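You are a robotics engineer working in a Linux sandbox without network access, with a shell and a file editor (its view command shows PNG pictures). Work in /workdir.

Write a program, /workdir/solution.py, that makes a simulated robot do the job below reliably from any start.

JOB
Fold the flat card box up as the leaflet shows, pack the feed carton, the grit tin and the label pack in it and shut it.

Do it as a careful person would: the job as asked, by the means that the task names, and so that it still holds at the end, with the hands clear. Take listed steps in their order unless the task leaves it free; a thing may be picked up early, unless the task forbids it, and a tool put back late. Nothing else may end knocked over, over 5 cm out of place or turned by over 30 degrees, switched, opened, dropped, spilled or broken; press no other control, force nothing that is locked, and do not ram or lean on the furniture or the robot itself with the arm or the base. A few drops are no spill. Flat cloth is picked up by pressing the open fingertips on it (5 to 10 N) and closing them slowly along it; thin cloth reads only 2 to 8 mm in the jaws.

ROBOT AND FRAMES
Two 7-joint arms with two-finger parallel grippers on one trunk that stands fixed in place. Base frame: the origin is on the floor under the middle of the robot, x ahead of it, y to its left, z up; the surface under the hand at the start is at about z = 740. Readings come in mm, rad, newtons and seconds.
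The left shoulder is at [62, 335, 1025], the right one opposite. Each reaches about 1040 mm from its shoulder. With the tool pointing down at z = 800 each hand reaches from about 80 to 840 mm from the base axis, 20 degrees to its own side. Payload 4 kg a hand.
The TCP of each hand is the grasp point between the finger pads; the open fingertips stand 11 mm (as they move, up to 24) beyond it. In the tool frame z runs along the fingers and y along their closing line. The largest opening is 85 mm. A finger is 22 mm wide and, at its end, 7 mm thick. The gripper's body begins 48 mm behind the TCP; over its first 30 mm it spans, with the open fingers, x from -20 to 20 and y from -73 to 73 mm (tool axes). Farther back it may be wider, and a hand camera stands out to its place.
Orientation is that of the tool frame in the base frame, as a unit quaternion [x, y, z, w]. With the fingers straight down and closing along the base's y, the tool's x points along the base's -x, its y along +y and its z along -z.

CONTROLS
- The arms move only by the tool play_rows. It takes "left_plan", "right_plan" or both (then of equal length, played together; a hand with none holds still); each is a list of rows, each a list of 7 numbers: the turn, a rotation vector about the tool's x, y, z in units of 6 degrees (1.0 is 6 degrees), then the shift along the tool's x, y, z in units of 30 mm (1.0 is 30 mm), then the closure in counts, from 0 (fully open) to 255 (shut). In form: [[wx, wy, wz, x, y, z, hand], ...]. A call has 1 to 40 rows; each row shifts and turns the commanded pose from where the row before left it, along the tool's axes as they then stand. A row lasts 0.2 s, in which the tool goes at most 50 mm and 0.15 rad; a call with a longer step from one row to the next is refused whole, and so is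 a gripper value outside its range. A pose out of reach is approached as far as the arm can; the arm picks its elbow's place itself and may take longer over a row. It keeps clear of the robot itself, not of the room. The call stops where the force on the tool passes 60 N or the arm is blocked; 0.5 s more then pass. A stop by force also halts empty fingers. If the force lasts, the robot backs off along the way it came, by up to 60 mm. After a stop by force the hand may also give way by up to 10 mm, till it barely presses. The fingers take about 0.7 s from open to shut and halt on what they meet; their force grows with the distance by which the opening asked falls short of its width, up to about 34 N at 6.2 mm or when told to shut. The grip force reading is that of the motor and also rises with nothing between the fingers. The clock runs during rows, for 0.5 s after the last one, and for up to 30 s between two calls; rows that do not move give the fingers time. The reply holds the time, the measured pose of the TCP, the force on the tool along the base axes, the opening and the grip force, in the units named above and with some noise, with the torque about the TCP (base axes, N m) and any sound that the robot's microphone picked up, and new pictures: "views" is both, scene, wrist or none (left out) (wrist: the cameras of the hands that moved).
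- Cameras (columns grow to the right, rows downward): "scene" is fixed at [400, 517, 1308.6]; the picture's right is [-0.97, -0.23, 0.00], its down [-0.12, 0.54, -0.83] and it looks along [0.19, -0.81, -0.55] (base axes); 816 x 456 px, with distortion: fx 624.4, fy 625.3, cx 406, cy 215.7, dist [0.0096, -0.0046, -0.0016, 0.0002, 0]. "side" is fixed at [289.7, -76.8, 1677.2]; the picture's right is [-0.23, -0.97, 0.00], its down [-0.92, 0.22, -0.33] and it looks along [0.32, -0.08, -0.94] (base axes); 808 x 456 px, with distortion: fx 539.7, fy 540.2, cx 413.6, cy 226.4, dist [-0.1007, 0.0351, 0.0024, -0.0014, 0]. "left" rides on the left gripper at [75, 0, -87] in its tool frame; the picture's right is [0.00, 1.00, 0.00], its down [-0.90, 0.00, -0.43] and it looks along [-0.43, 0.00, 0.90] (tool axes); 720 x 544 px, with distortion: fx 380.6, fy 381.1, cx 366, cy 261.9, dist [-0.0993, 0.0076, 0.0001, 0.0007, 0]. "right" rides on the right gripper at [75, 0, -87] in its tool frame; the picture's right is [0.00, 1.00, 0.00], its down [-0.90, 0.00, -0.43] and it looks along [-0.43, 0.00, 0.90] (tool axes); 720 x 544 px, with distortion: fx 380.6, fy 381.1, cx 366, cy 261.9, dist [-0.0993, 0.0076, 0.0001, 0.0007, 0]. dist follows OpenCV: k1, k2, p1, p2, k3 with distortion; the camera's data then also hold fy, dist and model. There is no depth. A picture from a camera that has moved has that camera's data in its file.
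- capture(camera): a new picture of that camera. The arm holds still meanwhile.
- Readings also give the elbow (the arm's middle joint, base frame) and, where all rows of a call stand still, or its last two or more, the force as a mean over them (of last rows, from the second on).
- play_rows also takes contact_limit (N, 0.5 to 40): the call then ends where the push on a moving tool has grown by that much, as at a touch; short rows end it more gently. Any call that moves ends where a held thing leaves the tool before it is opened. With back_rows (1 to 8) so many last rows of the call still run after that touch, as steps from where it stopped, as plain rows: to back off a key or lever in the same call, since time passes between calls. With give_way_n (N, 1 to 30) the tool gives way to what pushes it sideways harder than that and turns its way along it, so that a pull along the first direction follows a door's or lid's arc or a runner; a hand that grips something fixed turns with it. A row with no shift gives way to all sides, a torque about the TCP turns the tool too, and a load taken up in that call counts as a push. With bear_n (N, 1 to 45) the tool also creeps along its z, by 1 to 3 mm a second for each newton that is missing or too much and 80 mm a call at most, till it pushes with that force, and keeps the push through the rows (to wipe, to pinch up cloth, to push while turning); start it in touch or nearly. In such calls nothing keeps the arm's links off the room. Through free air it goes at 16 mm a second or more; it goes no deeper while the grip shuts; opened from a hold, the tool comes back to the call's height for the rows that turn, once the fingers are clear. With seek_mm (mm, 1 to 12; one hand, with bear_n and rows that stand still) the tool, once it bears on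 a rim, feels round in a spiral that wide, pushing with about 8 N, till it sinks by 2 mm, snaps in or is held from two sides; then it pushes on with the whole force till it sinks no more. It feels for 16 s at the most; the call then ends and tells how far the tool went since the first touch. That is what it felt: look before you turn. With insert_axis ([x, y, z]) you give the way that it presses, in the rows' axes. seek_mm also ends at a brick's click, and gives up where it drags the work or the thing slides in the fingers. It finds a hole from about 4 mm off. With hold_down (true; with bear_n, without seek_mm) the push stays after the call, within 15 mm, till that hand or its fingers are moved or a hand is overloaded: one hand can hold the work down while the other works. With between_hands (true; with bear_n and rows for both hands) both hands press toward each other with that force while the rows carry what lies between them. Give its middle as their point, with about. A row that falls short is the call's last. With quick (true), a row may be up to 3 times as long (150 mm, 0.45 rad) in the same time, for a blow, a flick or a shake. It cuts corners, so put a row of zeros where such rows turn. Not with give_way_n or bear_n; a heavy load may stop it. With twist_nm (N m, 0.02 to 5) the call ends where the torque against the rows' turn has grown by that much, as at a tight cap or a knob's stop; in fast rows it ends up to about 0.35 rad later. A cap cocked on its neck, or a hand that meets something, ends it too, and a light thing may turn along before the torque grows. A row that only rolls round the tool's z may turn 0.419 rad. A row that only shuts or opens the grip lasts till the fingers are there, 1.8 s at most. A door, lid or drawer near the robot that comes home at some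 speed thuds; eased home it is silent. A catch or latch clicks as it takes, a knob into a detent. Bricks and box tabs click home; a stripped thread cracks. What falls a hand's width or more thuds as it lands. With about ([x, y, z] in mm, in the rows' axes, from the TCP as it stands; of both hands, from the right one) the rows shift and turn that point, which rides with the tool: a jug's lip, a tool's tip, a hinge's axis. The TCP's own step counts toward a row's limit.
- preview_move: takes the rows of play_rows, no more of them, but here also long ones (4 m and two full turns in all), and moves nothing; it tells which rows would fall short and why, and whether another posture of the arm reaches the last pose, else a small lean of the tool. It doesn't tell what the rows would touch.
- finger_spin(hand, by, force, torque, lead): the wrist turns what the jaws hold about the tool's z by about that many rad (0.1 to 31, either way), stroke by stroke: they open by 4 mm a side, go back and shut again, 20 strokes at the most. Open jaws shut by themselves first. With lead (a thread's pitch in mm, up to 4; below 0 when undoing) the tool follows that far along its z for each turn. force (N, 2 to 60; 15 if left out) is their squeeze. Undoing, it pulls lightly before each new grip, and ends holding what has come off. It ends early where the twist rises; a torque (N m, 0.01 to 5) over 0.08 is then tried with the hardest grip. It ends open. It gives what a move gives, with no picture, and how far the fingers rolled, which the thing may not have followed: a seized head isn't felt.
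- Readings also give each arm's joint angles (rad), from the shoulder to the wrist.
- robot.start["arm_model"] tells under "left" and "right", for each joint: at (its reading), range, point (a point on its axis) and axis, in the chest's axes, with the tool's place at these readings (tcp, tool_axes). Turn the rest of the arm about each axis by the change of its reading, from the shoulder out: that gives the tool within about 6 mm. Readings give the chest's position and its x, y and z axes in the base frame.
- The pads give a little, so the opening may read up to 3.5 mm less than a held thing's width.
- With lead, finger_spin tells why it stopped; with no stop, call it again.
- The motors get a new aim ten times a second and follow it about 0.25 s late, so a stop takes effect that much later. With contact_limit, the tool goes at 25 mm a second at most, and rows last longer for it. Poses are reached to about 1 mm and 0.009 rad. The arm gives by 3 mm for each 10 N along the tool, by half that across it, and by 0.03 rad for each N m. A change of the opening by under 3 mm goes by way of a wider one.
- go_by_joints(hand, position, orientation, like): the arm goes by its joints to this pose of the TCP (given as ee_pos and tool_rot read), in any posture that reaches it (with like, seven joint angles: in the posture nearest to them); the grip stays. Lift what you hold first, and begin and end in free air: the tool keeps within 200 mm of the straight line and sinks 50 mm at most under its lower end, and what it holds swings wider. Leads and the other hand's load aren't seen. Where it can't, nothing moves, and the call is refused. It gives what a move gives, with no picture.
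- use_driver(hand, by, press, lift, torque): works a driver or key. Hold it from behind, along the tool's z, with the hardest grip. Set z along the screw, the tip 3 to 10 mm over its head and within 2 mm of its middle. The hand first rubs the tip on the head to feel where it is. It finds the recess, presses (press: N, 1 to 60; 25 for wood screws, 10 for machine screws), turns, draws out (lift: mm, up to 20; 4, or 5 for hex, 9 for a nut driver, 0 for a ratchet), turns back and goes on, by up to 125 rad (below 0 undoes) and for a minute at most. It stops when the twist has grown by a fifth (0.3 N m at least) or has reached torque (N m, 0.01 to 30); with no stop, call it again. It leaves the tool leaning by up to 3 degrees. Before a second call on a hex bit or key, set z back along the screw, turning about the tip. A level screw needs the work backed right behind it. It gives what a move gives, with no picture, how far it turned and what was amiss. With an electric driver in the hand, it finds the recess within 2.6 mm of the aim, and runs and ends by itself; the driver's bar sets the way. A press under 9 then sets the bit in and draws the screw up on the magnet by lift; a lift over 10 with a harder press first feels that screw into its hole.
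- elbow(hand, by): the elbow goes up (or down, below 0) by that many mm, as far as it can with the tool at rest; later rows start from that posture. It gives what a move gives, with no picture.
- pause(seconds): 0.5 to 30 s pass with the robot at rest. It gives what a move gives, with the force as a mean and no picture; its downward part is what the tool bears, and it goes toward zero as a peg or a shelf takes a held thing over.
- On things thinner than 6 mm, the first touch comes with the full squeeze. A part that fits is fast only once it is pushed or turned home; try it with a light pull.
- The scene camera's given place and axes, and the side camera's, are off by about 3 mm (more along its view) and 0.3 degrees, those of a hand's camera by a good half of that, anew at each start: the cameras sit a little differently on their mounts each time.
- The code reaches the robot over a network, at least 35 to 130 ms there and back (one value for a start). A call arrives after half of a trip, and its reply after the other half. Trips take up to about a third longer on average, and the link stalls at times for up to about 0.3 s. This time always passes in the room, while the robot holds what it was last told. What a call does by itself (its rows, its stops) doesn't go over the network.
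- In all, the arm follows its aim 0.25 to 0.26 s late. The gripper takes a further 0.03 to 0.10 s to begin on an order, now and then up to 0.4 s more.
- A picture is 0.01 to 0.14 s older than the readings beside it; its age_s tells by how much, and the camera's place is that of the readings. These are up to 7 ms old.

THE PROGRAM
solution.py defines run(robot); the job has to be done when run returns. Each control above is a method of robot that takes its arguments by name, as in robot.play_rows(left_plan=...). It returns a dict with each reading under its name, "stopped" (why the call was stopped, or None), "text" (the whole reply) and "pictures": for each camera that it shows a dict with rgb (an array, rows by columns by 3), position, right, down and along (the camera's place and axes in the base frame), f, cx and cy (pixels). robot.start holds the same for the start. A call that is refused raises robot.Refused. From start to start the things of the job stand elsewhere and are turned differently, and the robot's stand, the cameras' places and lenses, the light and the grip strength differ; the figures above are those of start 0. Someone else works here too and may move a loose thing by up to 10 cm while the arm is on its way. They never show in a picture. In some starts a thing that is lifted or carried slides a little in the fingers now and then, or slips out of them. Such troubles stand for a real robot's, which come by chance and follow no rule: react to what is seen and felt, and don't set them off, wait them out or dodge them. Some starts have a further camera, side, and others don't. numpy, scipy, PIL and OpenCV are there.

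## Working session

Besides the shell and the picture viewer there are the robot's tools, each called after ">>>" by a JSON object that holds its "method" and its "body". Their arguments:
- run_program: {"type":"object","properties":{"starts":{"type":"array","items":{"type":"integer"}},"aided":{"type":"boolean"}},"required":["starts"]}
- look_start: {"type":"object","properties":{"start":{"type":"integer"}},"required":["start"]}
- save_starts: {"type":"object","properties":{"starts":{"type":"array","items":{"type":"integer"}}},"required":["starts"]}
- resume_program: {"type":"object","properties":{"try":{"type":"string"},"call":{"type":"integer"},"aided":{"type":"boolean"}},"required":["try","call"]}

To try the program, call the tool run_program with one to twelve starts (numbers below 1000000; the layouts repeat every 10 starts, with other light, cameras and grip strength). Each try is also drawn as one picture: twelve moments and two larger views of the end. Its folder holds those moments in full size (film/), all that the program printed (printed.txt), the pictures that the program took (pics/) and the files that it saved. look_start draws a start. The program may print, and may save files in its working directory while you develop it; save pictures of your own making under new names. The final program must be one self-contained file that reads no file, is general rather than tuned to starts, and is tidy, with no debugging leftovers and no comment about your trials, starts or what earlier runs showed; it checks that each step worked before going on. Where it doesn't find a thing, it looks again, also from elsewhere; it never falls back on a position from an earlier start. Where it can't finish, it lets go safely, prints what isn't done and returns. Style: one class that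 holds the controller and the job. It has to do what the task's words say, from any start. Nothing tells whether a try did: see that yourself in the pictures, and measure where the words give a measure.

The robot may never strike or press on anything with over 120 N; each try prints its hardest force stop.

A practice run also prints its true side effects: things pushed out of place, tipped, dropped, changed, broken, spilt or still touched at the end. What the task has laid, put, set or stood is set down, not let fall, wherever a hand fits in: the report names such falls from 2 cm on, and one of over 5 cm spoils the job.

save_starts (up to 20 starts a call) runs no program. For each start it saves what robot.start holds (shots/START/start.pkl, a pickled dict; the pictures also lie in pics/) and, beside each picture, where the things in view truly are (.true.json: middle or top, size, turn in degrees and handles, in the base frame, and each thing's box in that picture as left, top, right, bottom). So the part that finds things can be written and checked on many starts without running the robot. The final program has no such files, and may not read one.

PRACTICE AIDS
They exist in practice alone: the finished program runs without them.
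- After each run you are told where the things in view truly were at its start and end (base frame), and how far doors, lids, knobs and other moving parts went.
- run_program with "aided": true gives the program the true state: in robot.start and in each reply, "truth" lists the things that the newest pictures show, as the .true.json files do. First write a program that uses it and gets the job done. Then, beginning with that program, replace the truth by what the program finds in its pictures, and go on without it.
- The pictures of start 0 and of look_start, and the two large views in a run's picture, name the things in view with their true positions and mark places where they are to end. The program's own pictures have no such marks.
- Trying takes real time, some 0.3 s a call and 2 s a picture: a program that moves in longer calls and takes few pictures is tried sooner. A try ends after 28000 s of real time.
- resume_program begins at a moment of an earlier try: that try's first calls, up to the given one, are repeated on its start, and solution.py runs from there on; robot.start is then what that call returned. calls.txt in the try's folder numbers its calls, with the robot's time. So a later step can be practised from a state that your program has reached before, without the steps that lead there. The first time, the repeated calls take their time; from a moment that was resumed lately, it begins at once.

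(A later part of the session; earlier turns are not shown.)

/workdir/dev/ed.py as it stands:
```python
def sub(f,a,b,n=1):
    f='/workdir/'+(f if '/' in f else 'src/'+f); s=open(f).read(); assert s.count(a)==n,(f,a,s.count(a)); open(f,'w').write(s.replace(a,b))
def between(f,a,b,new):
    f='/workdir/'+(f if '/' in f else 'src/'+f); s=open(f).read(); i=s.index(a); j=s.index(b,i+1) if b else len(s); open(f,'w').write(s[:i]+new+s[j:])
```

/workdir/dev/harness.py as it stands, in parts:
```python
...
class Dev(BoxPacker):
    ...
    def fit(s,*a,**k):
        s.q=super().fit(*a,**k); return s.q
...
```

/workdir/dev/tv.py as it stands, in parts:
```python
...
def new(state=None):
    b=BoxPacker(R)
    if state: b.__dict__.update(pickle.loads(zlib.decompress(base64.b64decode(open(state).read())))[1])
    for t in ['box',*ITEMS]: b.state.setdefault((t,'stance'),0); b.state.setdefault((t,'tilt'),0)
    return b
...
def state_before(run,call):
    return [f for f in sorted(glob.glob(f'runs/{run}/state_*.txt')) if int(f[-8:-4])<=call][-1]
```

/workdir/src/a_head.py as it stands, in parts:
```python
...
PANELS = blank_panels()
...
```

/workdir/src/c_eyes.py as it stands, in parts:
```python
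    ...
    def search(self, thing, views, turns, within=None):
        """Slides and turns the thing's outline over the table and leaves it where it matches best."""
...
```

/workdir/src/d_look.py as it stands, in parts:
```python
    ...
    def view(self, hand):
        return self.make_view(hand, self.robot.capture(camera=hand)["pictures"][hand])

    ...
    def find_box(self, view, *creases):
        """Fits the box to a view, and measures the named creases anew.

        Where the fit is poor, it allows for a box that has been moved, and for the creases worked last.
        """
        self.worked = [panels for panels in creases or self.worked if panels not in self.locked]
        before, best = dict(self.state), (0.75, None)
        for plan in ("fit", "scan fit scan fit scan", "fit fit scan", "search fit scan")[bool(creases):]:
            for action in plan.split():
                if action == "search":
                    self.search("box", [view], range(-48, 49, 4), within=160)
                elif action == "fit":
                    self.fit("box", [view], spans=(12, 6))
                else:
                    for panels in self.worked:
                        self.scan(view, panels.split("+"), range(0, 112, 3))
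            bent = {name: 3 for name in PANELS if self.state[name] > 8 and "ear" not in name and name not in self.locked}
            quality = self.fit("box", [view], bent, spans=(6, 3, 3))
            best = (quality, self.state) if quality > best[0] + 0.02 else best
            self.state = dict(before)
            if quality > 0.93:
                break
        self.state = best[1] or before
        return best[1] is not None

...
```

```bash
cd /workdir; python3 dev/audit.py 066; grep -n -B12 -A14 RETREAT runs/066_start1008/log.txt | cut -c1-170 | grep -v travel; for s in 1000 1003 1009; do echo $s; head -24 runs/066_start$s/calls.txt | tail -8 | tr '\n' ';'; echo; done; for s in 0 1 2 3 4 5 6 7 8 9; do grep -m3 locate runs/066_start100$s/log.txt | cut -c1-100;  grep -m1 "look" runs/066_start100$s/log.txt | cut -c1-80; done
```

```text
066_start1000 (39, 'bear') FarSide place 510 -280 384; InneWall place 550 -182 384; BackWall place 460 -140 336
066_start1001 (39, 'bear') NearWing place 530 -42 0; NearWing look T0.80,T0.78,T0.78
066_start1002 (41, 'bear') FarSide place 550 -42 198; BackWall place 570 -28 192
066_start1003 (46, 'press_tabs') FarSide place 530 -154 192
066_start1004 (39, 'bear') FarSide place 530 -84 0
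066_start1005 (38, 'bear') InneWall place 530 -84 354; FarBackEar place 440 -140 348
066_start1006 (39, 'bear') FarSide place 540 -70 198; PackLabePack look T0.84; RaisLid look T0.83
066_start1007 (40, 'bear') NearFronEar place 540 -84 192
066_start1008 (39, 'bear') FarSide place 540 42 174; PackFeedCart SETBACK the jaws haven't got it; PackLabePack look T0.84
066_start1009 (43, 'bear') InneWall place 520 -14 162; NearWing place 520 -14 180; NearWing look T0.83,T0.76,T0.76
262-228 end [541.8  41.3 175.2]  err -0.1 0.8 yaw 0.2 fw=90/90 wt=85/79 iw=95/100 bw=0/4 fl=56/54 ns=90/89 nfe=90/90 nbe=93/93 nw=96/95 fs=90/89 ffe=90/90 fbe=93/93 fw=93
263-228 ===== packing the feed carton 691s
264-229   let_go l tip[  0.  157.8  22.4] d[-1.5 -0.7 -0.6] F[-0.5  0.5 -0.1] g0.0
266-231 look r () True q0.97 [542.7  42.4 174.7]  err 0.6 -0.5 yaw -0.3 fw=90/90 wt=85/79 iw=95/100 bw=0/5 fl=61/54 ns=90/89 nfe=90/90 nbe=93/93 nw=96/95 fs=90/89 ffe=90/
267-231 grasp Grasp(hand='right', spin=0, pitch=0, roll=20)
269-233 locate feed carton True q1.00 [ 542.  -433.3    0.     2.     0.     0. ] ([541.0, -433.0, 749.0], -179.0, 0) [ 43.3 473.8   0. ]
270-234   pick_up r tip[ 43.5 464.4  40. ] d[1.4 0.1 1.4] F[-1.2 -0.4  0.3] g48.6
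271-235   pick_up r tip[ 43.5 474.3  14.2] d[0.2 0.4 2. ] F[ 0.1 -0.2  0.1] g48.6
272-236   pick_up r tip[ 42.3 474.2  11.9] d[-1.   0.4  1.1] F[0.7 0.8 0.1] g39.9
273-237   pick_up r tip[ 42.9 474.5  12.2] d[-0.5  0.3  2.5] F[0.8 0.5 1.9] g28.8
274:237 RETREAT <run_path>.Setback: the jaws haven't got it
275-238   retreat l tip[ -82.1 -174.4  221.5] d[-0.3  0.7 -0.1] F[-1.   0.1 -0.7] g0.0
277-240   retreat r tip[ 40.6 464.   41.3] d[-0.7 -0.2  1. ] F[-0.8  0.9  0.5] g39.0
279-242 look l () True q0.85 [542.   41.8 174.8]  err 0.0 0.2 yaw -0.2 fw=90/90 wt=85/79 iw=95/100 bw=0/5 fl=61/54 ns=90/89 nfe=90/90 nbe=93/93 nw=96/95 fs=90/89 ffe=90/9
285-251 locate feed carton True q1.00 [ 544.1 -440.3   -1.2    1.2    0.7    0. ] ([542.0, -439.0, 749.0], -179.0, 0) [ 46.  479.8  -1.2]
286-251 locate grit tin True q1.00 [747.2  40.    0.   -0.2   0.    0. ] ([748.0, 40.0, 749.0], 23.0, 0) [204.5 -16.9   0. ]
287-251 locate label pack True q1.00 [ 803.  -299.     0.     1.6    0.     0. ] ([801.0, -299.0, 749.0], 0.0, 0) [291.  315.6   0. ]
1000
17 50.9 s play_rows;18 51.0 s capture;19 53.1 s play_rows;20 54.9 s play_rows;21 55.9 s play_rows;22 57.3 s play_rows;23 59.1 s play_rows;24 60.5 s play_rows;
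1003
17 46.1 s capture;18 52.8 s play_rows;19 53.5 s play_rows;20 54.4 s play_rows;21 54.4 s capture;22 55.7 s play_rows;23 56.5 s play_rows;24 57.8 s play_rows;
1009
17 49.5 s play_rows;18 49.6 s capture;19 50.9 s play_rows;20 52.6 s play_rows;21 53.6 s play_rows;22 55.0 s play_rows;23 58.2 s play_rows;24 59.8 s play_rows;
6 locate feed carton True q0.99 [720.2 118.5   0.  -29.9   0.    0. ] ([720.0, 117.0, 749.0], 150.0,
6 locate grit tin True q1.00 [ 704.2 -102.5    0.    -0.     0.     0. ] ([704.0, -104.0, 749.0], -1
6 locate label pack True q1.00 [ 714.  -264.2    0.   -70.8    0.     0. ] ([714.0, -265.0, 749.0], 
9 look r () True q1.00 [ 523.1 -252.2  357.1]  err 0.1 0.8 yaw 0.1
6 locate feed carton True q1.00 [ 741.  -218.4    0.     0.3    0.     0. ] ([740.0, -219.0, 749.0],
6 locate grit tin True q1.00 [760.1 181.9   0.   -0.    0.    0. ] ([759.0, 181.0, 749.0], 13.0, 0) 
6 locate label pack True q1.00 [ 599.1 -278.7    0.     0.5    0.     0. ] ([598.0, -280.0, 749.0], 
9 look r () True q1.00 [534.6 -40.3  13.2]  err -0.2 0.8 yaw 0.2
6 locate feed carton True q1.00 [669.7 167.6   0.  -80.9   0.    0. ] ([669.0, 166.0, 749.0], 99.0, 
6 locate grit tin True q1.00 [774.2 183.1   0.   -0.    0.    0. ] ([774.0, 182.0, 749.0], 176.0, 0)
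6 locate label pack True q1.00 [838.2  31.9   0.   83.8   0.    0. ] ([838.0, 30.0, 749.0], 84.0, 0)
9 look r () True q1.00 [656.8 -98.6 181.7]  err -1.2 -1.4 yaw -0.3
6 locate feed carton True q1.00 [708.2 132.1   0.   33.3   0.    0. ] ([709.0, 132.0, 749.0], 33.0, 
6 locate grit tin True q1.00 [649.   23.8   0.   -0.    0.    0. ] ([650.0, 24.0, 749.0], 1.0, 0) [ 
6 locate label pack True q1.00 [ 795.6 -161.     0.   -87.8    0.     0. ] ([797.0, -161.0, 749.0], 
9 look r () True q1.00 [ 643.9 -248.5  183.5]  err -1.1 -0.6 yaw -0.5
6 locate feed carton True q1.00 [745.1 171.8   0.   87.    0.    0. ] ([746.0, 172.0, 749.0], 88.0, 
6 locate grit tin True q1.00 [779.2  40.6   0.   -0.    0.    0. ] ([780.0, 41.0, 749.0], -80.0, 0) 
6 locate label pack True q1.00 [ 800.7 -100.8    0.   -89.4    0.     0. ] ([801.0, -101.0, 749.0], 
9 look r () True q1.00 [ 626.2 -185.6   12.5]  err -0.7 0.5 yaw 0.5
6 locate feed carton False q0.48 [0. 0. 0. 0. 0. 0.] ([421.0, 200.0, 749.0], 0.0, 0) [-530.8   40.7 
8 locate feed carton False q-1.00 [0. 0. 0. 0. 0. 0.] ([421.0, 200.0, 749.0], 0.0, 0) [-530.8   40.7
11 locate feed carton True q1.00 [420.9 201.1   0.    0.2   0.    0. ] ([421.0, 200.0, 749.0], 0.0, 
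13 look r () True q1.00 [ 489.  -209.9  341.2]  err 0.3 -0.8 yaw 0.2
6 locate feed carton True q1.00 [797.9 140.2   0.  -91.6   0.    0. ] ([798.0, 141.0, 749.0], -90.0,
6 locate grit tin True q1.00 [737.7 237.7   0.   -0.    0.    0. ] ([738.0, 240.0, 749.0], -94.0, 0)
6 locate label pack True q1.00 [ 819.2 -202.4    0.   -89.9    0.     0. ] ([819.0, -202.0, 749.0], 
9 look r () True q1.00 [610.6 -15.5 168.8]  err -0.3 0.5 yaw -0.2
6 locate feed carton True q1.00 [693.1 176.6   0.   -1.9   0.    0. ] ([691.0, 177.0, 749.0], 178.0,
6 locate grit tin True q1.00 [801.7 -19.4   0.   -0.    0.    0. ] ([800.0, -19.0, 749.0], -1.0, 0) 
6 locate label pack True q1.00 [583.2 139.4   0.    0.5   0.    0. ] ([581.0, 140.0, 749.0], 0.0, 0)
9 look r () True q1.00 [ 589.4 -159.1  172.6]  err 1.4 -0.0 yaw -0.4
6 locate feed carton True q1.00 [ 541.5 -433.2    0.     1.4    0.     0. ] ([541.0, -433.0, 749.0],
6 locate grit tin True q1.00 [746.9  39.3   0.   -0.    0.    0. ] ([748.0, 40.0, 749.0], 23.0, 0) [
6 locate label pack True q1.00 [ 801.2 -299.5    0.     1.3    0.     0. ] ([801.0, -299.0, 749.0], 
9 look l () True q1.00 [557.6  52.4 180.5]  err -1.4 0.5 yaw -0.5
6 locate feed carton True q0.99 [719.5 130.    0.  -22.6   0.    0. ] ([719.0, 131.0, 749.0], 157.0,
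6 locate grit tin True q1.00 [ 660.8 -259.8    0.    -0.     0.     0. ] ([660.0, -259.0, 749.0], -8
6 locate label pack True q1.00 [659.7 -61.5   0.  -90.    0.    0. ] ([659.0, -61.0, 749.0], -90.0, 
9 look r () True q1.00 [476.9 -38.  183.1]  err -0.1 -0.0 yaw 0.1
```

```bash
cd /workdir && grep -n -A32 "===== folding the near wing" runs/066_start1009/log.txt | grep -v "travel" | cut -c1-220; grep -A32 "===== folding the near wing" runs/066_start1001/log.txt | grep -E "look|place" | cut -c1-220; cat dev/vis.py | head -30
```

```text
251:218 ===== folding the near wing 666s
252-218 place near wing [520. -14. 180.]
253-219   let_go l tip[  1.6 159.   23.7] d[ 0.1 -0.8  1. ] F[-1.  -0.1 -0.3] g0.0
255-221 look l () True q0.83 [521.6 -15.3 161.5]  err -0.3 0.4 yaw 0.5 fw=90/90 wt=85/79 iw=95/100 bw=0/5 fl=55/54 ns=90/89 nfe=90/90 nbe=93/93 fs=90/89 ffe=90/90 fbe=93/93 fw=93/94
256-222   slide_box r tip[ 10.4 257.3 194.9] d[-2.5 -0.6 -0.1] F[0.2 1.2 0.2] g0.0
258-224   slide_box l tip[-81.6  -0.1  26.4] d[ 0.4 -0.1 -0.6] F[-0.8 -0.5 -0.4] g33.9
259-225   slide_box l tip[-81.1  -0.4  26.2] d[ 0.8 -0.5  0. ] F[ 0.5 -0.6  0.3] g2.6
260-226   slide_box l tip[-78.7  25.2  27.5] d[ 1.  -0.2  0.5] F[-0.1  0.  -0.2] g2.6
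261-227   slide_box l tip[-81.1   1.2  28. ] d[0.9 0.1 0.2] F[ 0.2 -0.1  0.5] g34.0
263-229 look l () True q0.76 [520.8 -14.4 179.8]  err -0.2 0.4 yaw -0.2 fw=90/90 wt=85/79 iw=95/100 bw=0/5 fl=56/54 ns=90/89 nfe=90/90 nbe=93/93 fs=90/89 ffe=90/90 fbe=93/93 fw=91/94
264-229 place near wing None
265-230 look l () True q0.76 [520.8 -14.4 179.9]  err -0.2 0.4 yaw -0.1 fw=90/90 wt=85/79 iw=95/100 bw=0/5 fl=56/54 ns=90/89 nfe=90/90 nbe=93/93 fs=90/89 ffe=90/90 fbe=93/93 fw=91/94
267-232   hold l tip[  0.6 160.5   4.6] d[0.6 0.4 1. ] F[-0.3 -0.2  0.1] g0.0
268-233   bear l tip[  0.6 160.3   4.2] d[0.6 0.2 3.5] F[-1.1 -1.5  3.5] g0.0
269-234   bear l tip[  0.8 160.1   3.2] d[ 1.6  6.8 17.2] F[-2.2  2.  20.8] g0.0
270-235   bear l tip[  0.9 160.1   3.1] d[ 3.4  8.  23.8] F[-4.2 -0.1 28.6] g0.0
271-236   bear l tip[  0.8 160.    3.1] d[ 6.8  9.5 27.7] F[-0.9  2.2 32.4] g0.0
272-237   bear l tip[  0.8 160.    3.1] d[ 7.6  8.8 29.7] F[-0.4  0.2 33.4] g0.0
273-238 look r ('near wing',) True q0.90 [519.6 -14.2 179.9]  err -1.4 -0.8 yaw -0.1 fw=90/90 wt=85/79 iw=95/100 bw=0/5 fl=55/54 ns=90/89 nfe=90/90 nbe=93/93 fs=90/89 ffe=90/90 fbe=93/92 fw=95/94
275-240   lift_edge r tip[-136.1  209.7    5.2] d[-1.1 -0.4 -0.5] F[-0.  -0.4  0.4] g0.0 oF[-1.5  0.8 34.3]
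276-241   lift_edge r tip[-134.2  209.9    1.3] d[-0.3 -0.2  1.1] F[ 0.8 -0.7  0.4] g0.0 oF[-1.3  0.3 33.3]
277-242   lift_edge r tip[-134.2  209.9    1. ] d[-0.3 -0.2  2.3] F[ 0.3 -0.3  4.9] g0.0 oF[-0.4  1.5 33.7]
278-243   lift_edge r tip[-127.6  210.1    0.8] d[-7.3  0.   2.1] F[-10.6  -0.1   8. ] g0.0 oF[-1.2  1.  33.6]
279-244   lift_edge r tip[-127.6  210.2    0.8] d[-11.    0.1   2.2] F[-14.2   0.1   7.6] g0.0 oF[-0.4 -0.2 33.4]
280-245   lift_edge r tip[-113.6  210.1   31.5] d[-9.6  0.1  2. ] F[-14.2   2.1  10. ] g0.0 oF[-0.2  1.8 32.3]
281-246   lift_edge r tip[-135.5  210.6   30. ] d[-0.6  0.5  0.5] F[-0.1  0.1  0.6] g0.0 oF[-1.1  0.9 33.6]
283-248   overbend r tip[-58.4 210.4  13.7] d[-0.   0.6  2.7] F[-2.1 -0.5  2.4] g0.0 oF[-0.6  0.4 33.1]
203 place near wing [530. -42.   0.]
206 look r () True q0.80 [532.6 -42.2  12.7]  err -0.2 0.8 yaw -0.3 fw=90/90 wt=85/80 iw=95/100 bw=0/4 fl=56/54 ns=90/89 nfe=90/90 nbe=93/92 fs=90/89 ffe=90/90 fbe=93/93 fw=92/92
214 look r () True q0.78 [530.4 -43.2  -0.2]  err -0.6 0.8 yaw -0.2 fw=90/90 wt=85/79 iw=95/100 bw=0/5 fl=56/54 ns=90/90 nfe=90/90 nbe=93/92 fs=90/89 ffe=90/90 fbe=93/93 fw=91/92
214 place near wing None
215 look r () True q0.78 [530.4 -43.3  -0.2]  err -0.6 0.7 yaw -0.2 fw=90/90 wt=85/79 iw=95/100 bw=0/5 fl=56/54 ns=90/90 nfe=90/90 nbe=93/92 fs=90/89 ffe=90/90 fbe=93/93 fw=90/92
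222 look l ('near wing',) True q0.90 [530.2 -43.2  -0.2]  err -0.8 -0.2 yaw -0.2 fw=90/90 wt=85/79 iw=95/100 bw=0/5 fl=55/54 ns=90/90 nfe=90/90 nbe=93/92 fs=90/89 ffe=90/90 fbe=93/93 fw=93/92
import cv2,json,numpy as np
def load(f):
    c=json.load(open(f.replace('.png','.json'))); c['rgb']=cv2.imread(f)[:,:,::-1].copy(); return c
def project(c,P):
    P=np.asarray(P,float); d=P-np.array(c['position'])
    z=d@np.array(c['along']); x=d@np.array(c['right'])/z; y=d@np.array(c['down'])/z
    k1,k2,p1,p2,k3=c['dist']; r2=x*x+y*y; g=1+k1*r2+k2*r2*r2+k3*r2**3
    return np.stack([c['f']*(x*g+2*p1*x*y+p2*(r2+2*x*x))+c['cx'], c['fy']*(y*g+p1*(r2+2*y*y)+2*p2*x*y)+c['cy']],-1)
def rect(c,o,ex,ey,xr,yr,s):
    u=np.arange(xr[0],xr[1],1/s); v=np.arange(yr[0],yr[1],1/s); U,V=np.meshgrid(u,v)
    P=np.array(o)+U[...,None]*np.array(ex)+V[...,None]*np.array(ey)
    m=project(c,P).astype(np.float32)
    return cv2.remap(c['rgb'],m[...,0],m[...,1],cv2.INTER_CUBIC)
```

```bash
cd /workdir && cat > dev/t_bw.py <<'EOF'
exec(open('dev/tv.py').read())
import re
out=[]
for run in sorted(glob.glob('runs/066_start*')):
    run=run[5:]; L=open(f'runs/{run}/log.txt').read().split('\n')
    fs=[f for f in sorted(glob.glob(f'runs/{run}/pics/*.png')) if '/000_' not in f]
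    calls=[int(l.split()[0]) for l in open(f'runs/{run}/calls.txt') if l.strip().endswith('capture')]; pm=dict(zip(calls,fs))
    off=int(open(f'runs/{run}/calls.txt').read().split('\n')[-2].split()[0])-int(re.search(r'calls (\d+)',open(f'runs/{run}/printed.txt').read())[1])
    on=False; row=[]; b=None
    for l in L:
        if '===== folding the far wing' in l: on=True
        if '===== shutting' in l: on=False
        if on and '=====' in l:
            bw=b.state['back wall'] if b and 'packing the feed' not in l and 'wing' not in l else None
            b=new(state_before(run,int(l.split()[0]))); row.append('|')
            if bw is not None: b.state['back wall']=bw
        if on and re.match(r'\d+ +hold .* tip\[ *\S+ +1[56]\d',l): b.state['back wall']=0.
        m=re.match(r'(\d+) look (\w) (\(.*\)) (\w+) q(\S+) \[(.*?)\] +err (\S+) (\S+).* bw=\S+/(\d+).* fl=(\d+)/(\d+)',l)
        if on and m and 'wing' not in m[3] and 'back wall' not in m[3]:
            v=view(b,pm[int(m[1])+off]); x,y,yaw=map(float,m[6].split())
            if np.hypot(b.state['box','x']-x,b.state['box','y']-y)>6 or abs(b.state['box','yaw']-yaw)>4: b.state.update({('box','x'):x,('box','y'):y,('box','yaw'):yaw})
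            ok=b.find_box(v,*eval(m[3])); st=dict(b.state); q=b.fit('box',[v],spans=(3,)); b.state=st
            row.append(f"{m[5]}>{q:.2f} bw{b.state['back wall']:.0f}/{m[9]} fl{b.state['flap']:.0f}")
    print(run[-4:],'  '.join(row),flush=True)
EOF
python3 - <<'EOF'
exec(open('/workdir/dev/ed.py').read())
sub('d_look.py','''            bent = {name: 3 for name in PANELS if self.state[name] > 8 and "ear" not in name and name not in self.locked}
            quality = self.fit("box", [view], bent, spans=(6, 3, 3))
''','''            bent = [name for name in PANELS if self.state[name] > 8] + ["back wall"] * bool(self.state["flap"] > 8)
            free = {name: 3 for name in bent if "ear" not in name and name not in self.locked}
            quality = self.fit("box", [view], free, spans=(6, 3, 3))
''')
EOF
python3 dev/t_bw.py
```

```text
1000 |  0.99>0.99 bw3/3 fl56  |  |  0.96>1.00 bw4/4 fl54  0.96>0.99 bw5/4 fl53  |  0.96>0.97 bw4/4 fl57  0.95>1.00 bw5/5 fl54  |  0.96>0.97 bw3/5 fl57  0.91>0.99 bw5/5 fl57  |  0.90>0.99 bw5/5 fl62  0.95>1.00 bw5/5 fl54
1001 |  1.00>1.00 bw3/4 fl56  |  0.80>1.00 bw4/4 fl55  0.78>1.00 bw4/5 fl55  0.78>1.00 bw4/5 fl56  |  0.94>1.00 bw5/5 fl54  0.96>1.00 bw6/5 fl53  |  0.95>0.97 bw4/5 fl57  0.95>1.00 bw6/5 fl54  |  0.96>0.97 bw4/5 fl57  0.85>0.98 bw5/5 fl57  |  0.87>0.99 bw5/5 fl62  0.90>1.00 bw7/5 fl52
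1002 |  0.99>1.00 bw4/4 fl57  |  |  0.96>0.99 bw5/5 fl56  0.95>1.00 bw5/5 fl55  |  0.95>0.97 bw3/5 fl59  0.95>1.00 bw5/5 fl56  |  0.95>0.97 bw3/5 fl59  0.86>0.99 bw5/5 fl59  |  0.85>0.99 bw5/5 fl63  0.95>1.00 bw5/5 fl56
1003 |  0.95>0.99 bw4/4 fl57  |  |  0.94>1.00 bw5/5 fl55  0.95>1.00 bw5/5 fl55  |  0.95>0.98 bw4/5 fl58  0.95>1.00 bw5/5 fl56  |  0.95>0.98 bw3/5 fl58  0.86>0.99 bw5/5 fl59  |  0.86>0.99 bw5/5 fl63  0.95>1.00 bw5/5 fl55
1004 |  0.99>1.00 bw4/4 fl57  |  |  0.95>1.00 bw5/4 fl54  0.94>1.00 bw5/4 fl54  |  0.94>0.98 bw2/4 fl59  0.96>0.98 bw3/4 fl58  |  0.97>0.96 bw2/4 fl59  0.92>0.99 bw4/4 fl60  |  0.92>0.99 bw4/4 fl62  0.96>0.98 bw3/4 fl57
1005 |  0.99>0.99 bw3/3 fl56  |  |  0.93>1.00 bw5/4 fl54  0.94>0.99 bw5/4 fl53  |  0.94>0.98 bw2/4 fl58  0.93>0.98 bw2/4 fl57  |  0.94>0.96 bw1/4 fl58  0.86>0.99 bw4/4 fl58  |  0.86>0.99 bw4/4 fl60  0.94>0.98 bw3/4 fl56
1006 |  0.90>1.00 bw4/5 fl56  |  |  0.95>1.00 bw6/6 fl54  0.94>1.00 bw7/6 fl53  |  0.95>0.95 bw2/6 fl60  0.94>0.97 bw4/7 fl59  |  0.94>0.96 bw2/7 fl61  0.84>0.99 bw6/7 fl61  |  0.83>0.99 bw6/7 fl64  0.92>1.00 bw6/7 fl55
1007 |  0.99>1.00 bw4/3 fl57  |  |  0.96>1.00 bw5/4 fl55  0.96>1.00 bw5/4 fl55  |  0.96>0.97 bw2/4 fl60  0.96>0.99 bw2/4 fl59  |  0.97>0.95 bw1/4 fl61  0.86>0.99 bw4/4 fl61  |  0.86>0.99 bw4/4 fl62  0.93>0.99 bw4/4 fl57
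1008 |  1.00>0.99 bw3/4 fl56  |  |  0.97>1.00 bw4/5 fl55  0.85>0.99 bw4/5 fl55  0.96>1.00 bw5/5 fl54  0.95>1.00 bw6/6 fl54  |  0.95>0.97 bw4/6 fl59  0.95>1.00 bw5/6 fl56  |  0.95>0.97 bw3/6 fl59  0.84>0.99 bw5/6 fl59  |  0.85>1.00 bw6/6 fl63  0.95>1.00 bw6/6 fl55
1009 |  0.94>0.99 bw4/4 fl56  |  0.83>1.00 bw5/5 fl55  0.76>1.00 bw5/5 fl55  0.76>1.00 bw5/5 fl56  |  0.95>1.00 bw6/6 fl54  0.96>1.00 bw6/6 fl54  |  0.96>0.97 bw4/6 fl58  0.96>1.00 bw5/6 fl56  |  0.95>0.97 bw4/6 fl58  0.86>0.99 bw5/6 fl58  |  0.85>0.99 bw5/6 fl63  0.87>1.00 bw8/6 fl52
```

```bash
cd /workdir; ls; ls src keep dev; wc -l src/*; cat build.py
```

```text
build.py
dev
keep
pics
runs
shots
solution.py
src
start0
tab.py
dev:
audit.py
base.py
col.py
drops.py
e1.py
e10.py
e11.py
e12.py
e13.py
e14.py
e15.py
e16.py
e17.py
e18.py
e19.py
e2.py
e20.py
e21.py
e22.py
e23.py
e24.py
e25.py
e26.py
e27.py
e28.py
e29.py
e3.py
e30.py
e31.py
e32.py
e33.py
e34.py
e35.py
e36.py
e37.py
e4.py
e5.py
e6.py
e7.py
e8.py
e9.py
ed.py
envel.py
harness.py
labels.py
laymock.py
locs.py
maps.py
mklay.py
mock.py
mont.py
p1.py
p2.py
p3.py
qs.py
rmock.py
sheet.py
t_bw.py
t_drop.py
t_m.py
top.py
top2.py
tv.py
vis.py
x_bw.py
x_drop.py
x_lay.py
x_lay_now.py

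keep:
src_053
src_054
src_055
src_056
src_057
src_058
src_060
src_061
src_064
src_065

src:
a_head.py
b_arms.py
c_eyes.py
d_look.py
e_fold.py
f_pack.py
g_shut.py
h_job.py
  195 src/a_head.py
  140 src/b_arms.py
  258 src/c_eyes.py
  238 src/d_look.py
  320 src/e_fold.py
  216 src/f_pack.py
   66 src/g_shut.py
   38 src/h_job.py
 1471 total
import sys,glob
# build.py [final] [state=path] [until=name] [extra=file]
o=dict(a.split('=',1) if '=' in a else (a,1) for a in sys.argv[1:])
s=''.join(open(f).read() for f in sorted(glob.glob('/workdir/src/*.py')))
if 'final' not in o:
    s+=open('/workdir/dev/harness.py').read()+f"\nSTATE={open(o['state']).read() if 'state' in o else ''!r}\nUNTIL={o.get('until','')!r}\nFIRST={o.get('first','')!r}\n"
    if 'extra' in o: s+=open(o['extra']).read()
open('/workdir/solution.py','w').write(s); compile(s,'solution.py','exec'); print(len(s.split('\n')),'lines')
```

```bash
cd /workdir; cat src/h_job.py
```

```text
    # ------------------------------------------------------------------ the job

    def steps(self):
        """The job's steps in their order: what each does, its method and that method's arguments."""
        steps = [("finding the box and the things", self.survey)]
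        steps += [(f"folding the {name} side", self.fold_side, name) for name in ("near", "far")]
        steps += [(f"folding the {name} front ear", self.fold_ear, name, "front") for name in ("near", "far")]
        steps += [("folding the inner wall", self.fold_inner_wall), ("locking the front wall", self.fold_front_wall)]
        steps += [(f"folding the {name} back ear", self.fold_ear, name, "back") for name in ("near", "far")]
        steps += [("raising the lid's flap", self.raise_flap), ("folding the back wall", self.fold_back_wall)]
        steps += [(f"folding the {name} wing", self.fold_wing, name) for name in ("far", "near")]
        steps += [(f"packing the {thing}", self.pack, thing) for thing in ITEMS]
        return steps + [("raising the lid", self.raise_lid), ("shutting the lid", self.shut_lid)]

    def attempt(self, name, method, *arguments):
        """Tries a step a few times, taking the hands away after each setback."""
        for retry in range(5):
            self.retry = retry
            try:
                if retry and self.ground is not None:
                    self.review()
                method(*arguments)
                return True
            except (Setback, self.robot.Refused) as setback:
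                print(f"Setback in {name}: {setback}")
                self.retreat()
        return False

    def run(self):
        steps = self.steps()
        while steps and self.attempt(*steps[0]):
            steps.pop(0)
        print("Not done: " + "; ".join(step[0] for step in steps) if steps else "The box is folded, packed and shut.")


def run(robot):
    BoxPacker(robot).run()
```

```bash
cd /workdir; cat src/a_head.py src/b_arms.py
```

```text
"""Folds a flat card mailer box, packs three things in it and shuts it, with two arms.

Box frame (mm): origin on the table under the middle of the box floor, X across the blank away
from the robot, Y along it toward the lid, Z up. Angles are in degrees. The "front" hand is the
one on the side of the front wall, the "back" hand the one on the side of the lid.
"""
import collections
import itertools
import re

import cv2
import numpy as np
from scipy.spatial.transform import Rotation

X, Y, Z = np.eye(3)
HANDS = ("left", "right")
OTHER = {"left": "right", "right": "left"}
SHOULDERS = {"left": np.array([62.0, 335.0, 1025.0]), "right": np.array([62.0, -335.0, 1025.0])}
POSTURE = [0.2, 0.5, -0.48, 1.9, 0.1, 0.7, 0.0]
TIP_TO_WRIST = 333.0
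SHORTEST_ARM, LONGEST_ARM = 265.0, 720.0  # from shoulder to wrist
NEAREST_WRIST = 250.0
GIVE = np.array([0.85, 0.85, 0.35])  # mm per newton at the fingertips, along the tool's axes
MOST_STRAIN = 33.0  # an arm that gives by much more counts as blocked
CARD = 3.0
WALL_TOP = 52.0

# Length, width and height of the things to pack, and where in the box each is to lie.
ITEMS = {"feed carton": (75, 36, 18), "grit tin": (50, 50, 18), "label pack": (100, 26, 18)}
SPOTS = {"feed carton": (-28, -28), "grit tin": (42, -21), "label pack": (0, 29)}
UPRIGHT, ON_EDGE, UPSIDE_DOWN = range(3)  # the ways a thing may stand
SLACK = 13  # how much wider than a thing the jaws come down round it
CARRY = 60  # how high a thing is carried
FINGER_ROOM = -28  # with a thing's edge nearer to the front wall than this Y, the jaws can't open

# Places from which a hand's camera looks over the table: ahead of the robot and to the hand's side.
OVERLOOKS = ((484, 200), (540, 330), (400, 130))

# By how much the hand cameras may be shifted (mm) and turned on their mounts.
MOUNT = {(hand, i): spread for hand in HANDS for i, spread in enumerate((1.5, 1.5, 3, 0.18, 0.18, 0.18))}

# The part of the room that is mapped from above: least x and y, size and cell.
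MAP_CORNER = np.array([200.0, -760.0])
MAP_SIZE = np.array([840.0, 1320.0])
CELL = 2.0

# A hand's pose in the box frame: the middle between the fingertips, the way the fingers point,
# the side the camera is on, and the opening.
Pose = collections.namedtuple("Pose", "tip along camera gap", defaults=(-Z, X, 0.0))

# How a thing is taken: the hand, its turn from the thing's length, and its leans along and across that.
Grasp = collections.namedtuple("Grasp", "hand spin pitch roll")


class Setback(Exception):
    """A step didn't go as planned."""


def sin(angle):
    return np.sin(np.radians(angle))


def cos(angle):
    return np.cos(np.radians(angle))


def point(x, y, z):
    return np.array([x, y, z], float)


def unit(vector):
    return np.asarray(vector, float) / np.linalg.norm(vector)


def turn(axis, angle):
    return cv2.Rodrigues(unit(axis) * np.radians(angle))[0]


def down(toward_y=0.0, toward_x=0.0):
    """The direction of a tool that points down and leans its tip toward Y and X."""
    return point(sin(toward_x), sin(toward_y) * cos(toward_x), -cos(toward_y) * cos(toward_x))


def ray(angle):
    """The direction in the Y-Z plane that rises by the angle from Y."""
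    return point(0, cos(angle), sin(angle))


def tool_axes(along, camera):
    """The rotation of a tool that points along one direction and has its camera toward another."""
    along = unit(along)
    camera = unit(camera - along * (camera @ along))
    return np.column_stack([camera, np.cross(along, camera), along])


def shifted(pose, shift):
    return pose._replace(tip=pose.tip + shift)


def fingertip_reach(gap):
    """How far the fingertips stand beyond the TCP at an opening."""
    return np.sqrt(57.5 ** 2 - (gap / 2 - 5.7) ** 2) - 33.6


def gripper_points(pose):
    """Points on the outside of fingers, gripper body, camera and wrist at a pose."""
    back = np.arange(0, 81, 5)
    thick = np.interp(back, [0, 45, 80], [11, 14, 20])
    wide = np.interp(back, [0, 45, 80], [pose.gap / 2 + 7, pose.gap / 2 + 28, max(62, pose.gap / 2 + 33)])
    local = [(i * x, j * y, -z) for x, y, z in zip(thick, wide, back) for i in (-1, 1) for j in (-1, 1)]
    local += [(x, y, -z) for x, z in ((65, 106), (100, 110), (100, 139), (-56, 110), (82, 166)) for y in (-22, 22)]
    local += [(0, y, -166) for y in (-48, 48)]
    return pose.tip + np.array(local) @ tool_axes(pose.along, pose.camera).T


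def on_lid(wall, lid, distance, flap=None):
    """A point on the outside of the lid, so far from its crease, and the outward normal there.

    With an angle for the flap, the point lies on the flap.
    """
    crease, slope = point(0, 71.5, CARD / 2) + 49 * ray(wall), wall + lid
    if flap is not None:
        crease, slope = crease + 133 * ray(slope), slope + flap
    return crease + distance * ray(slope) + CARD / 2 * ray(slope - 90), ray(slope - 90)


def blank_panels():
    """The panels of the blank: parent, a point of the crease, the way to the free edge, outline."""
    def across(*rows):
        return list(rows) + [(-x, y) for x, y in rows[::-1]]

    panels = {
        "floor": (None, None, None, across((81.5, -71.5), (81.5, 71.5))),
        "front wall": ("floor", -71.5 * Y, -Y, across((82.5, -71.5), (82.5, -120.5))),
        "wall top": ("front wall", -120.5 * Y, -Y, across((78, -120.5), (78, -127))),
        "inner wall": ("wall top", -127 * Y, -Y, across((78, -127), (76, -173.5))),
        "back wall": ("floor", 71.5 * Y, Y, across((81.5, 71.5), (81.5, 120.5))),
        "lid": ("back wall", 120.5 * Y, Y, across((77, 120.5), (77, 253.5))),
        "flap": ("lid", 253.5 * Y, Y, across((72, 253.5), (60, 294.5))),
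    }
    for name, sign in (("near", -1), ("far", 1)):
        out, side = sign * X, name + " side"
        for part, parent, crease, way, outline in (
                ("side", "floor", 81.5 * out, out, [(81.5, -68.5), (130, -68.5), (130, 68.5), (81.5, 68.5)]),
                ("front ear", side, -68.5 * Y, -Y,
                 [(84.5, -68.5), (128, -68.5), (128, -107.5), (118, -127.5), (84.5, -127.5)]),
                ("back ear", side, 68.5 * Y, Y, [(84.5, 68.5), (128, 68.5), (128, 104), (118, 124), (84.5, 124)]),
                ("tab", "inner wall", None, None, [(28, -173), (61, -173), (60, -176.5), (29, -176.5)]),
                ("wing", "lid", 77 * out, out,
                 [(77, 128), (85, 129), (95, 135), (102, 143), (110, 156), (118, 172), (118, 232), (77, 247)])):
            panels[f"{name} {part}"] = (parent, crease, way, [(sign * x, y) for x, y in outline])
    return panels


PANELS = blank_panels()

# The creases that the tabs of the inner wall hold fast, and their angles then.
DOUBLE_WALL = {"front wall": 90, "wall top": 85, "inner wall": 95, "near side": 90, "far side": 90,
               "near front ear": 90, "far front ear": 90}

# For each stage, the outermost poses that the box's place has to leave room and reach for.
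STAGE_POSES = {
    "far side": [("either", Pose(point(147, y, 1))) for y in (-45, 0, 45)],
    "front ears": [("front", Pose(point(116, -68, 16), down(0, -4), gap=66))],
    "front wall": [("front", Pose(point(0, -190, 1), camera=-Y)), ("front", Pose(point(0, -109, 47), down(52), gap=85)),
                   ("front", Pose(point(6, -67, 20), down(0, 55), gap=8))],
    "back ears": [("back", Pose(point(116, 68, 16), down(0, -4), gap=66))],
    "flap": [("back", Pose(point(0, 311, 1), camera=Y)), ("front", Pose(point(0, 160, 6), down(22)))],
    "lid": [("back", Pose(point(0, 270, 62), down(-60))), ("back", Pose(point(0, 213, 27), down(-60))),
            ("back", Pose(point(0, 26, 196), down(12))), ("front", Pose(point(0, -66, 56), down(62)))],
    "far wing": [("back", Pose(point(135, 210, 1), down(-10))), ("front", Pose(point(0, 160, 6), down(22)))],
    "near wing": [("back", Pose(point(-135, 210, 1), down(-10))), ("front", Pose(point(0, 160, 6), down(22)))],
    "packing": [("front", Pose(point(30, 12, 60))), ("back", Pose(point(20, -15, 60)))],
}


class BoxPacker:
    """The controller of both arms, the eyes and the job."""

    def __init__(self, robot):
        self.robot, self.reading = robot, robot.start
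        self.aim = {hand: self.measured(hand) for hand in HANDS}
        self.gap = dict.fromkeys(HANDS, 85.0)
        self.holder = self.held_spot = None
        self.clicks = 0
        self.mirror, self.front, self.back = 1, "right", "left"
        self.table_colour = {hand: [-0.17, -0.06, 170] for hand in HANDS}
        self.ground = self.relief = None
        self.locked, self.worked = set(), []
        self.found, self.strayed = set(), set()  # things still to pack, and those that may stand any way
        self.retry = 0
        # All that is measured: the table's height, the creases' angles, each hand camera's error
        # on its mount, and the places of the things.
        self.state = {"table": 740.0, **dict.fromkeys([*PANELS, *MOUNT], 0.0),
                      **dict.fromkeys(itertools.product(["box", *ITEMS], ("x", "y", "z", "yaw", "tilt", "stance")), 0.0)}

    # ------------------------------------------------------------------ arms

    def measured(self, hand):
        """Position and rotation of the TCP in the base frame."""
        return (np.array(self.reading[hand + "_ee_pos"], float),
                Rotation.from_quat(self.reading[hand + "_tool_rot"]).as_matrix())

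    def here(self, hand):
        """The measured pose of a hand in the box frame."""
        (origin, axes), (position, rotation) = self.frame(), self.measured(hand)
        tip = position + rotation[:, 2] * fingertip_reach(self.gap[hand])
        return Pose((tip - origin) @ axes, rotation[:, 2] @ axes, rotation[:, 0] @ axes, self.gap[hand])

    def pads(self, hand):
        """The corners of a hand's two finger pads in the base frame."""
        (position, rotation), half = self.measured(hand), self.reading[hand + "_finger_gap"] / 2
        tip = fingertip_reach(2 * half)
        corners = np.array(list(itertools.product((-13, 13), (half - 1, half + 10), (tip - 45, tip + 2))))
        return [position + corners * (1, side, 1) @ rotation.T for side in (-1, 1)]

    def force(self, hand):
        """The force on a hand in the box frame."""
        return np.array(self.reading[hand + "_force"]) @ self.frame()[1]

    def to_base(self, pose, state=None):
        """A pose as the TCP's position and rotation in the base frame, and the opening."""
        origin, axes = self.frame("box", state)
        rotation = tool_axes(axes @ pose.along, axes @ pose.camera)
        return origin + axes @ pose.tip - rotation[:, 2] * fingertip_reach(pose.gap), rotation, pose.gap

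    def note(self, reply):
        self.reading = reply
        self.clicks += sum(line.count("click") for line in reply["text"].splitlines() if "heard" in line)
        return reply

    def follow(self, hand, goals, step=35, carrying=False, **options):
        """Takes the TCP along straight lines through base-frame goals, in rows of at most step mm.

        A goal out of reach is passed over. Tells whether a touch, asked for by contact_limit, ended the move.
        """
        (position, rotation), rows, track = self.aim[hand], [], []
        for index, (goal, facing, gap) in enumerate(goals):
            spin = Rotation.from_matrix(rotation.T @ facing).as_rotvec()
            count = int(max(np.linalg.norm(goal - position) / step, np.linalg.norm(spin) / 0.12)) + 1
            shift, closure = (goal - position) / count, np.clip((85.5 - gap) / 0.335, 0, 255)
            for _ in range(count):
                rows.append(np.r_[np.degrees(spin / count) / 6, shift @ rotation / 30, closure].tolist())
                position, rotation = position + shift, rotation @ cv2.Rodrigues(spin / count)[0]
                track.append((position, rotation, gap, index))
        for first in range(0, len(rows), 40):
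            reply = self.note(self.robot.play_rows(**{hand + "_plan": rows[first:first + 40]}, **options))
            last = re.search(r"(?:stopped in|as the arm can:) row (\d+)", reply["text"])
            *self.aim[hand], self.gap[hand], index = track[:first + (int(last.group(1)) if last else 40)][-1]
            if reply["stopped"]:
                self.aim = {each: self.measured(each) for each in HANDS}
                if "contact_limit" in options and "as was asked" in reply["text"]:
                    return True
                if carrying or "left the tool" not in reply["text"]:
                    raise Setback(reply["stopped"])
                # Pinched card has slid out of the jaws, as it may; the stop has eased the other hand too.
                if self.holder:
                    self.bear(*self.holder)
                return self.follow(hand, goals[index:], step, **options)
            if last:
                if any(float(short) > 3 for short in re.findall(r"short by ([\d.]+) mm", reply["text"])):
                    self.aim[hand] = self.measured(hand)
                return self.follow(hand, goals[index + 1:], step, carrying, **options)
        return False

    def move(self, hand, *poses, **options):
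        return self.follow(hand, [self.to_base(pose) for pose in poses], **options)

    def set_gap(self, hand, gap):
        self.follow(hand, [(*self.aim[hand], gap)] * 3)

    def travel(self, hand, goal, height=110, **options):
        """Goes up, over and down to a pose in free air, and corrects the aim by the measured pose there."""
        over = [shifted(pose, max(0, height - pose.tip[2]) * Z) for pose in (self.here(hand), goal)]
        self.move(hand, *over, goal, goal, **options)
        (aim, rotation), (position, facing) = self.aim[hand], self.measured(hand)
        share = 1 if np.linalg.norm(position - aim) > 4 else 0.25
        spin = Rotation.from_matrix(rotation.T @ facing).as_rotvec()
        self.aim[hand] = aim + share * (position - aim), rotation @ cv2.Rodrigues(share * spin)[0]

    def bear(self, hand, force):
        """Presses the fingertips straight down on what is just under them with that force."""
        axes = self.frame()[1]
        for _ in range(8):
            felt, (aim, rotation), position = self.force(hand), self.aim[hand], self.measured(hand)[0]
            shift = 3 * Z if felt[2] < 2 else rotation @ (GIVE * (axes @ (force * Z - felt) @ rotation))
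            strain = aim - shift - position
            goal = position + strain * min(1, MOST_STRAIN / np.linalg.norm(strain))
            if np.linalg.norm(force * Z - felt) < 2 + 0.1 * force or np.linalg.norm(goal - aim) < 1:
                break
            self.follow(hand, [(goal, rotation, 0)], step=6)
        if self.force(hand)[2] < 0.6 * force:
            raise Setback("nothing to bear on")

    def hold(self, hand, spot, lean, force):
        """Holds the box down at a spot, with shut fingers that lean their tips toward Y."""
        pose = Pose(spot + 7 * abs(sin(lean)) * Z, down(lean))
        self.travel(hand, shifted(pose, 15 * Z))
        self.move(hand, shifted(pose, -2 * Z), step=6)
        self.holder, self.held_spot = (hand, force), pose.tip
        self.bear(hand, force)
        if abs(self.here(hand).tip[2] - pose.tip[2]) > 6:
            raise Setback("the holding hand isn't on the card")

    def let_go(self):
        """Eases the holding hand without dragging the box, and lifts it off."""
        if self.holder:
            hand, self.holder = self.holder[0], None
            self.move(hand, self.here(hand), shifted(self.here(hand), 20 * Z), step=8)

    def lookout(self, hand):
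        """The pose over its own end of the box where a hand waits, and from where it sees the box."""
        y, lean = (-170, 18) if hand == self.front else (250, -18)
        return Pose(point(-68, y, 195), down(lean, 19))

    def park(self, *hands):
        for hand in hands:
            if np.linalg.norm(self.here(hand).tip - self.lookout(hand).tip) > 25:
                self.travel(hand, self.lookout(hand), 170)

    def retreat(self):
        """Takes both hands off the box, from wherever they are."""
        if self.ground is None:
            return
        self.holder = None
        for hand in sorted(HANDS, key=lambda each: -self.here(each).tip[2]):
            here = self.here(hand)
            if self.reading[hand + "_finger_gap"] > 1.5 and here.tip[2] < 150:
                here = here._replace(gap=min(85, self.reading[hand + "_finger_gap"] + 10))
            try:
                self.move(hand, here, here, here, shifted(here, -30 * here.along), step=12)
                self.park(hand)
            except (Setback, self.robot.Refused) as setback:
                print(f"The {hand} hand was stopped on its way out: {setback}")
```

```bash
cd /workdir; diff -ru keep/src_065 src
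```

```text
diff -ru keep/src_065/a_head.py src/a_head.py
--- keep/src_065/a_head.py	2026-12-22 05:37:37.128010178 +0000
+++ src/a_head.py	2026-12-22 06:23:49.021296192 +0000
@@ -160,7 +160,7 @@
 
 # For each stage, the outermost poses that the box's place has to leave room and reach for.
 STAGE_POSES = {
-    "far side": [("either", Pose(point(147, 45, 1))), ("either", Pose(point(147, -45, 1)))],
+    "far side": [("either", Pose(point(147, y, 1))) for y in (-45, 0, 45)],
     "front ears": [("front", Pose(point(116, -68, 16), down(0, -4), gap=66))],
     "front wall": [("front", Pose(point(0, -190, 1), camera=-Y)), ("front", Pose(point(0, -109, 47), down(52), gap=85)),
                    ("front", Pose(point(6, -67, 20), down(0, 55), gap=8))],
@@ -168,8 +168,8 @@
     "flap": [("back", Pose(point(0, 311, 1), camera=Y)), ("front", Pose(point(0, 160, 6), down(22)))],
     "lid": [("back", Pose(point(0, 270, 62), down(-60))), ("back", Pose(point(0, 213, 27), down(-60))),
             ("back", Pose(point(0, 26, 196), down(12))), ("front", Pose(point(0, -66, 56), down(62)))],
-    "wings": [("back", Pose(point(135, 210, 1), down(-10))), ("back", Pose(point(-135, 210, 1), down(-10))),
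-              ("front", Pose(point(0, 160, 6), down(22)))],
+    "far wing": [("back", Pose(point(135, 210, 1), down(-10))), ("front", Pose(point(0, 160, 6), down(22)))],
+    "near wing": [("back", Pose(point(-135, 210, 1), down(-10))), ("front", Pose(point(0, 160, 6), down(22)))],
     "packing": [("front", Pose(point(30, 12, 60))), ("back", Pose(point(20, -15, 60)))],
 }
 
diff -ru keep/src_065/d_look.py src/d_look.py
--- keep/src_065/d_look.py	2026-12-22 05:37:37.128082775 +0000
+++ src/d_look.py	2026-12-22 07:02:44.472597165 +0000
@@ -94,8 +94,9 @@
                 else:
                     for panels in self.worked:
                         self.scan(view, panels.split("+"), range(0, 112, 3))
-            bent = {name: 3 for name in PANELS if self.state[name] > 8 and "ear" not in name and name not in self.locked}
-            quality = self.fit("box", [view], bent, spans=(6, 3, 3))
+            bent = [name for name in PANELS if self.state[name] > 8] + ["back wall"] * bool(self.state["flap"] > 8)
+            free = {name: 3 for name in bent if "ear" not in name and name not in self.locked}
+            quality = self.fit("box", [view], free, spans=(6, 3, 3))
             best = (quality, self.state) if quality > best[0] + 0.02 else best
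             self.state = dict(before)
             if quality > 0.93:
@@ -201,7 +202,7 @@
             hands = {"front": [self.front], "back": [self.back], "either": HANDS}[role]
             spare = np.minimum(spare, np.max([self.spare_reach(hand, pose, places) for hand in hands], axis=0))
             points = gripper_points(pose)
-            clear = self.is_clear(points[::3], heights, places) & self.is_clear(points[:4], heights, places)
+            clear = self.is_clear(points, heights, places)
             if pose.tip[2] < CARD:
                 clear &= self.read_map(self.ground, self.placed(points[:4], places)).all(axis=-1)
             spare[~clear] = -100
@@ -227,7 +228,7 @@
             heights = self.heights(self.found, margin)
             able = places[self.stage_fits(stage, places, heights) >= 0]
             able = able[self.is_clear(outline, heights, able)]
-            for share in (0.25, 0.5, 0.75):
+            for share in np.arange(1, 8) / 8:
                 able = able[self.is_clear(outline, on_the_way, now + share * (able - now))]
             if len(able):
                 spare = np.minimum.accumulate([self.stage_fits(each, able, heights) for each in stages])
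diff -ru keep/src_065/e_fold.py src/e_fold.py
--- keep/src_065/e_fold.py	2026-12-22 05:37:37.128100909 +0000
+++ src/e_fold.py	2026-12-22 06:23:49.021784541 +0000
@@ -309,7 +309,7 @@
 
     def fold_wing(self, name):
         wing, out, hand = name + " wing", X if name == "far" else -X, self.back
-        self.make_room("wings")
+        self.make_room(wing)
         self.hold_lid()
         crease = 77 * out + point(0, 210, 1.5)
         self.raise_panel(hand, wing, crease, out, 41, down(-10), X)
```

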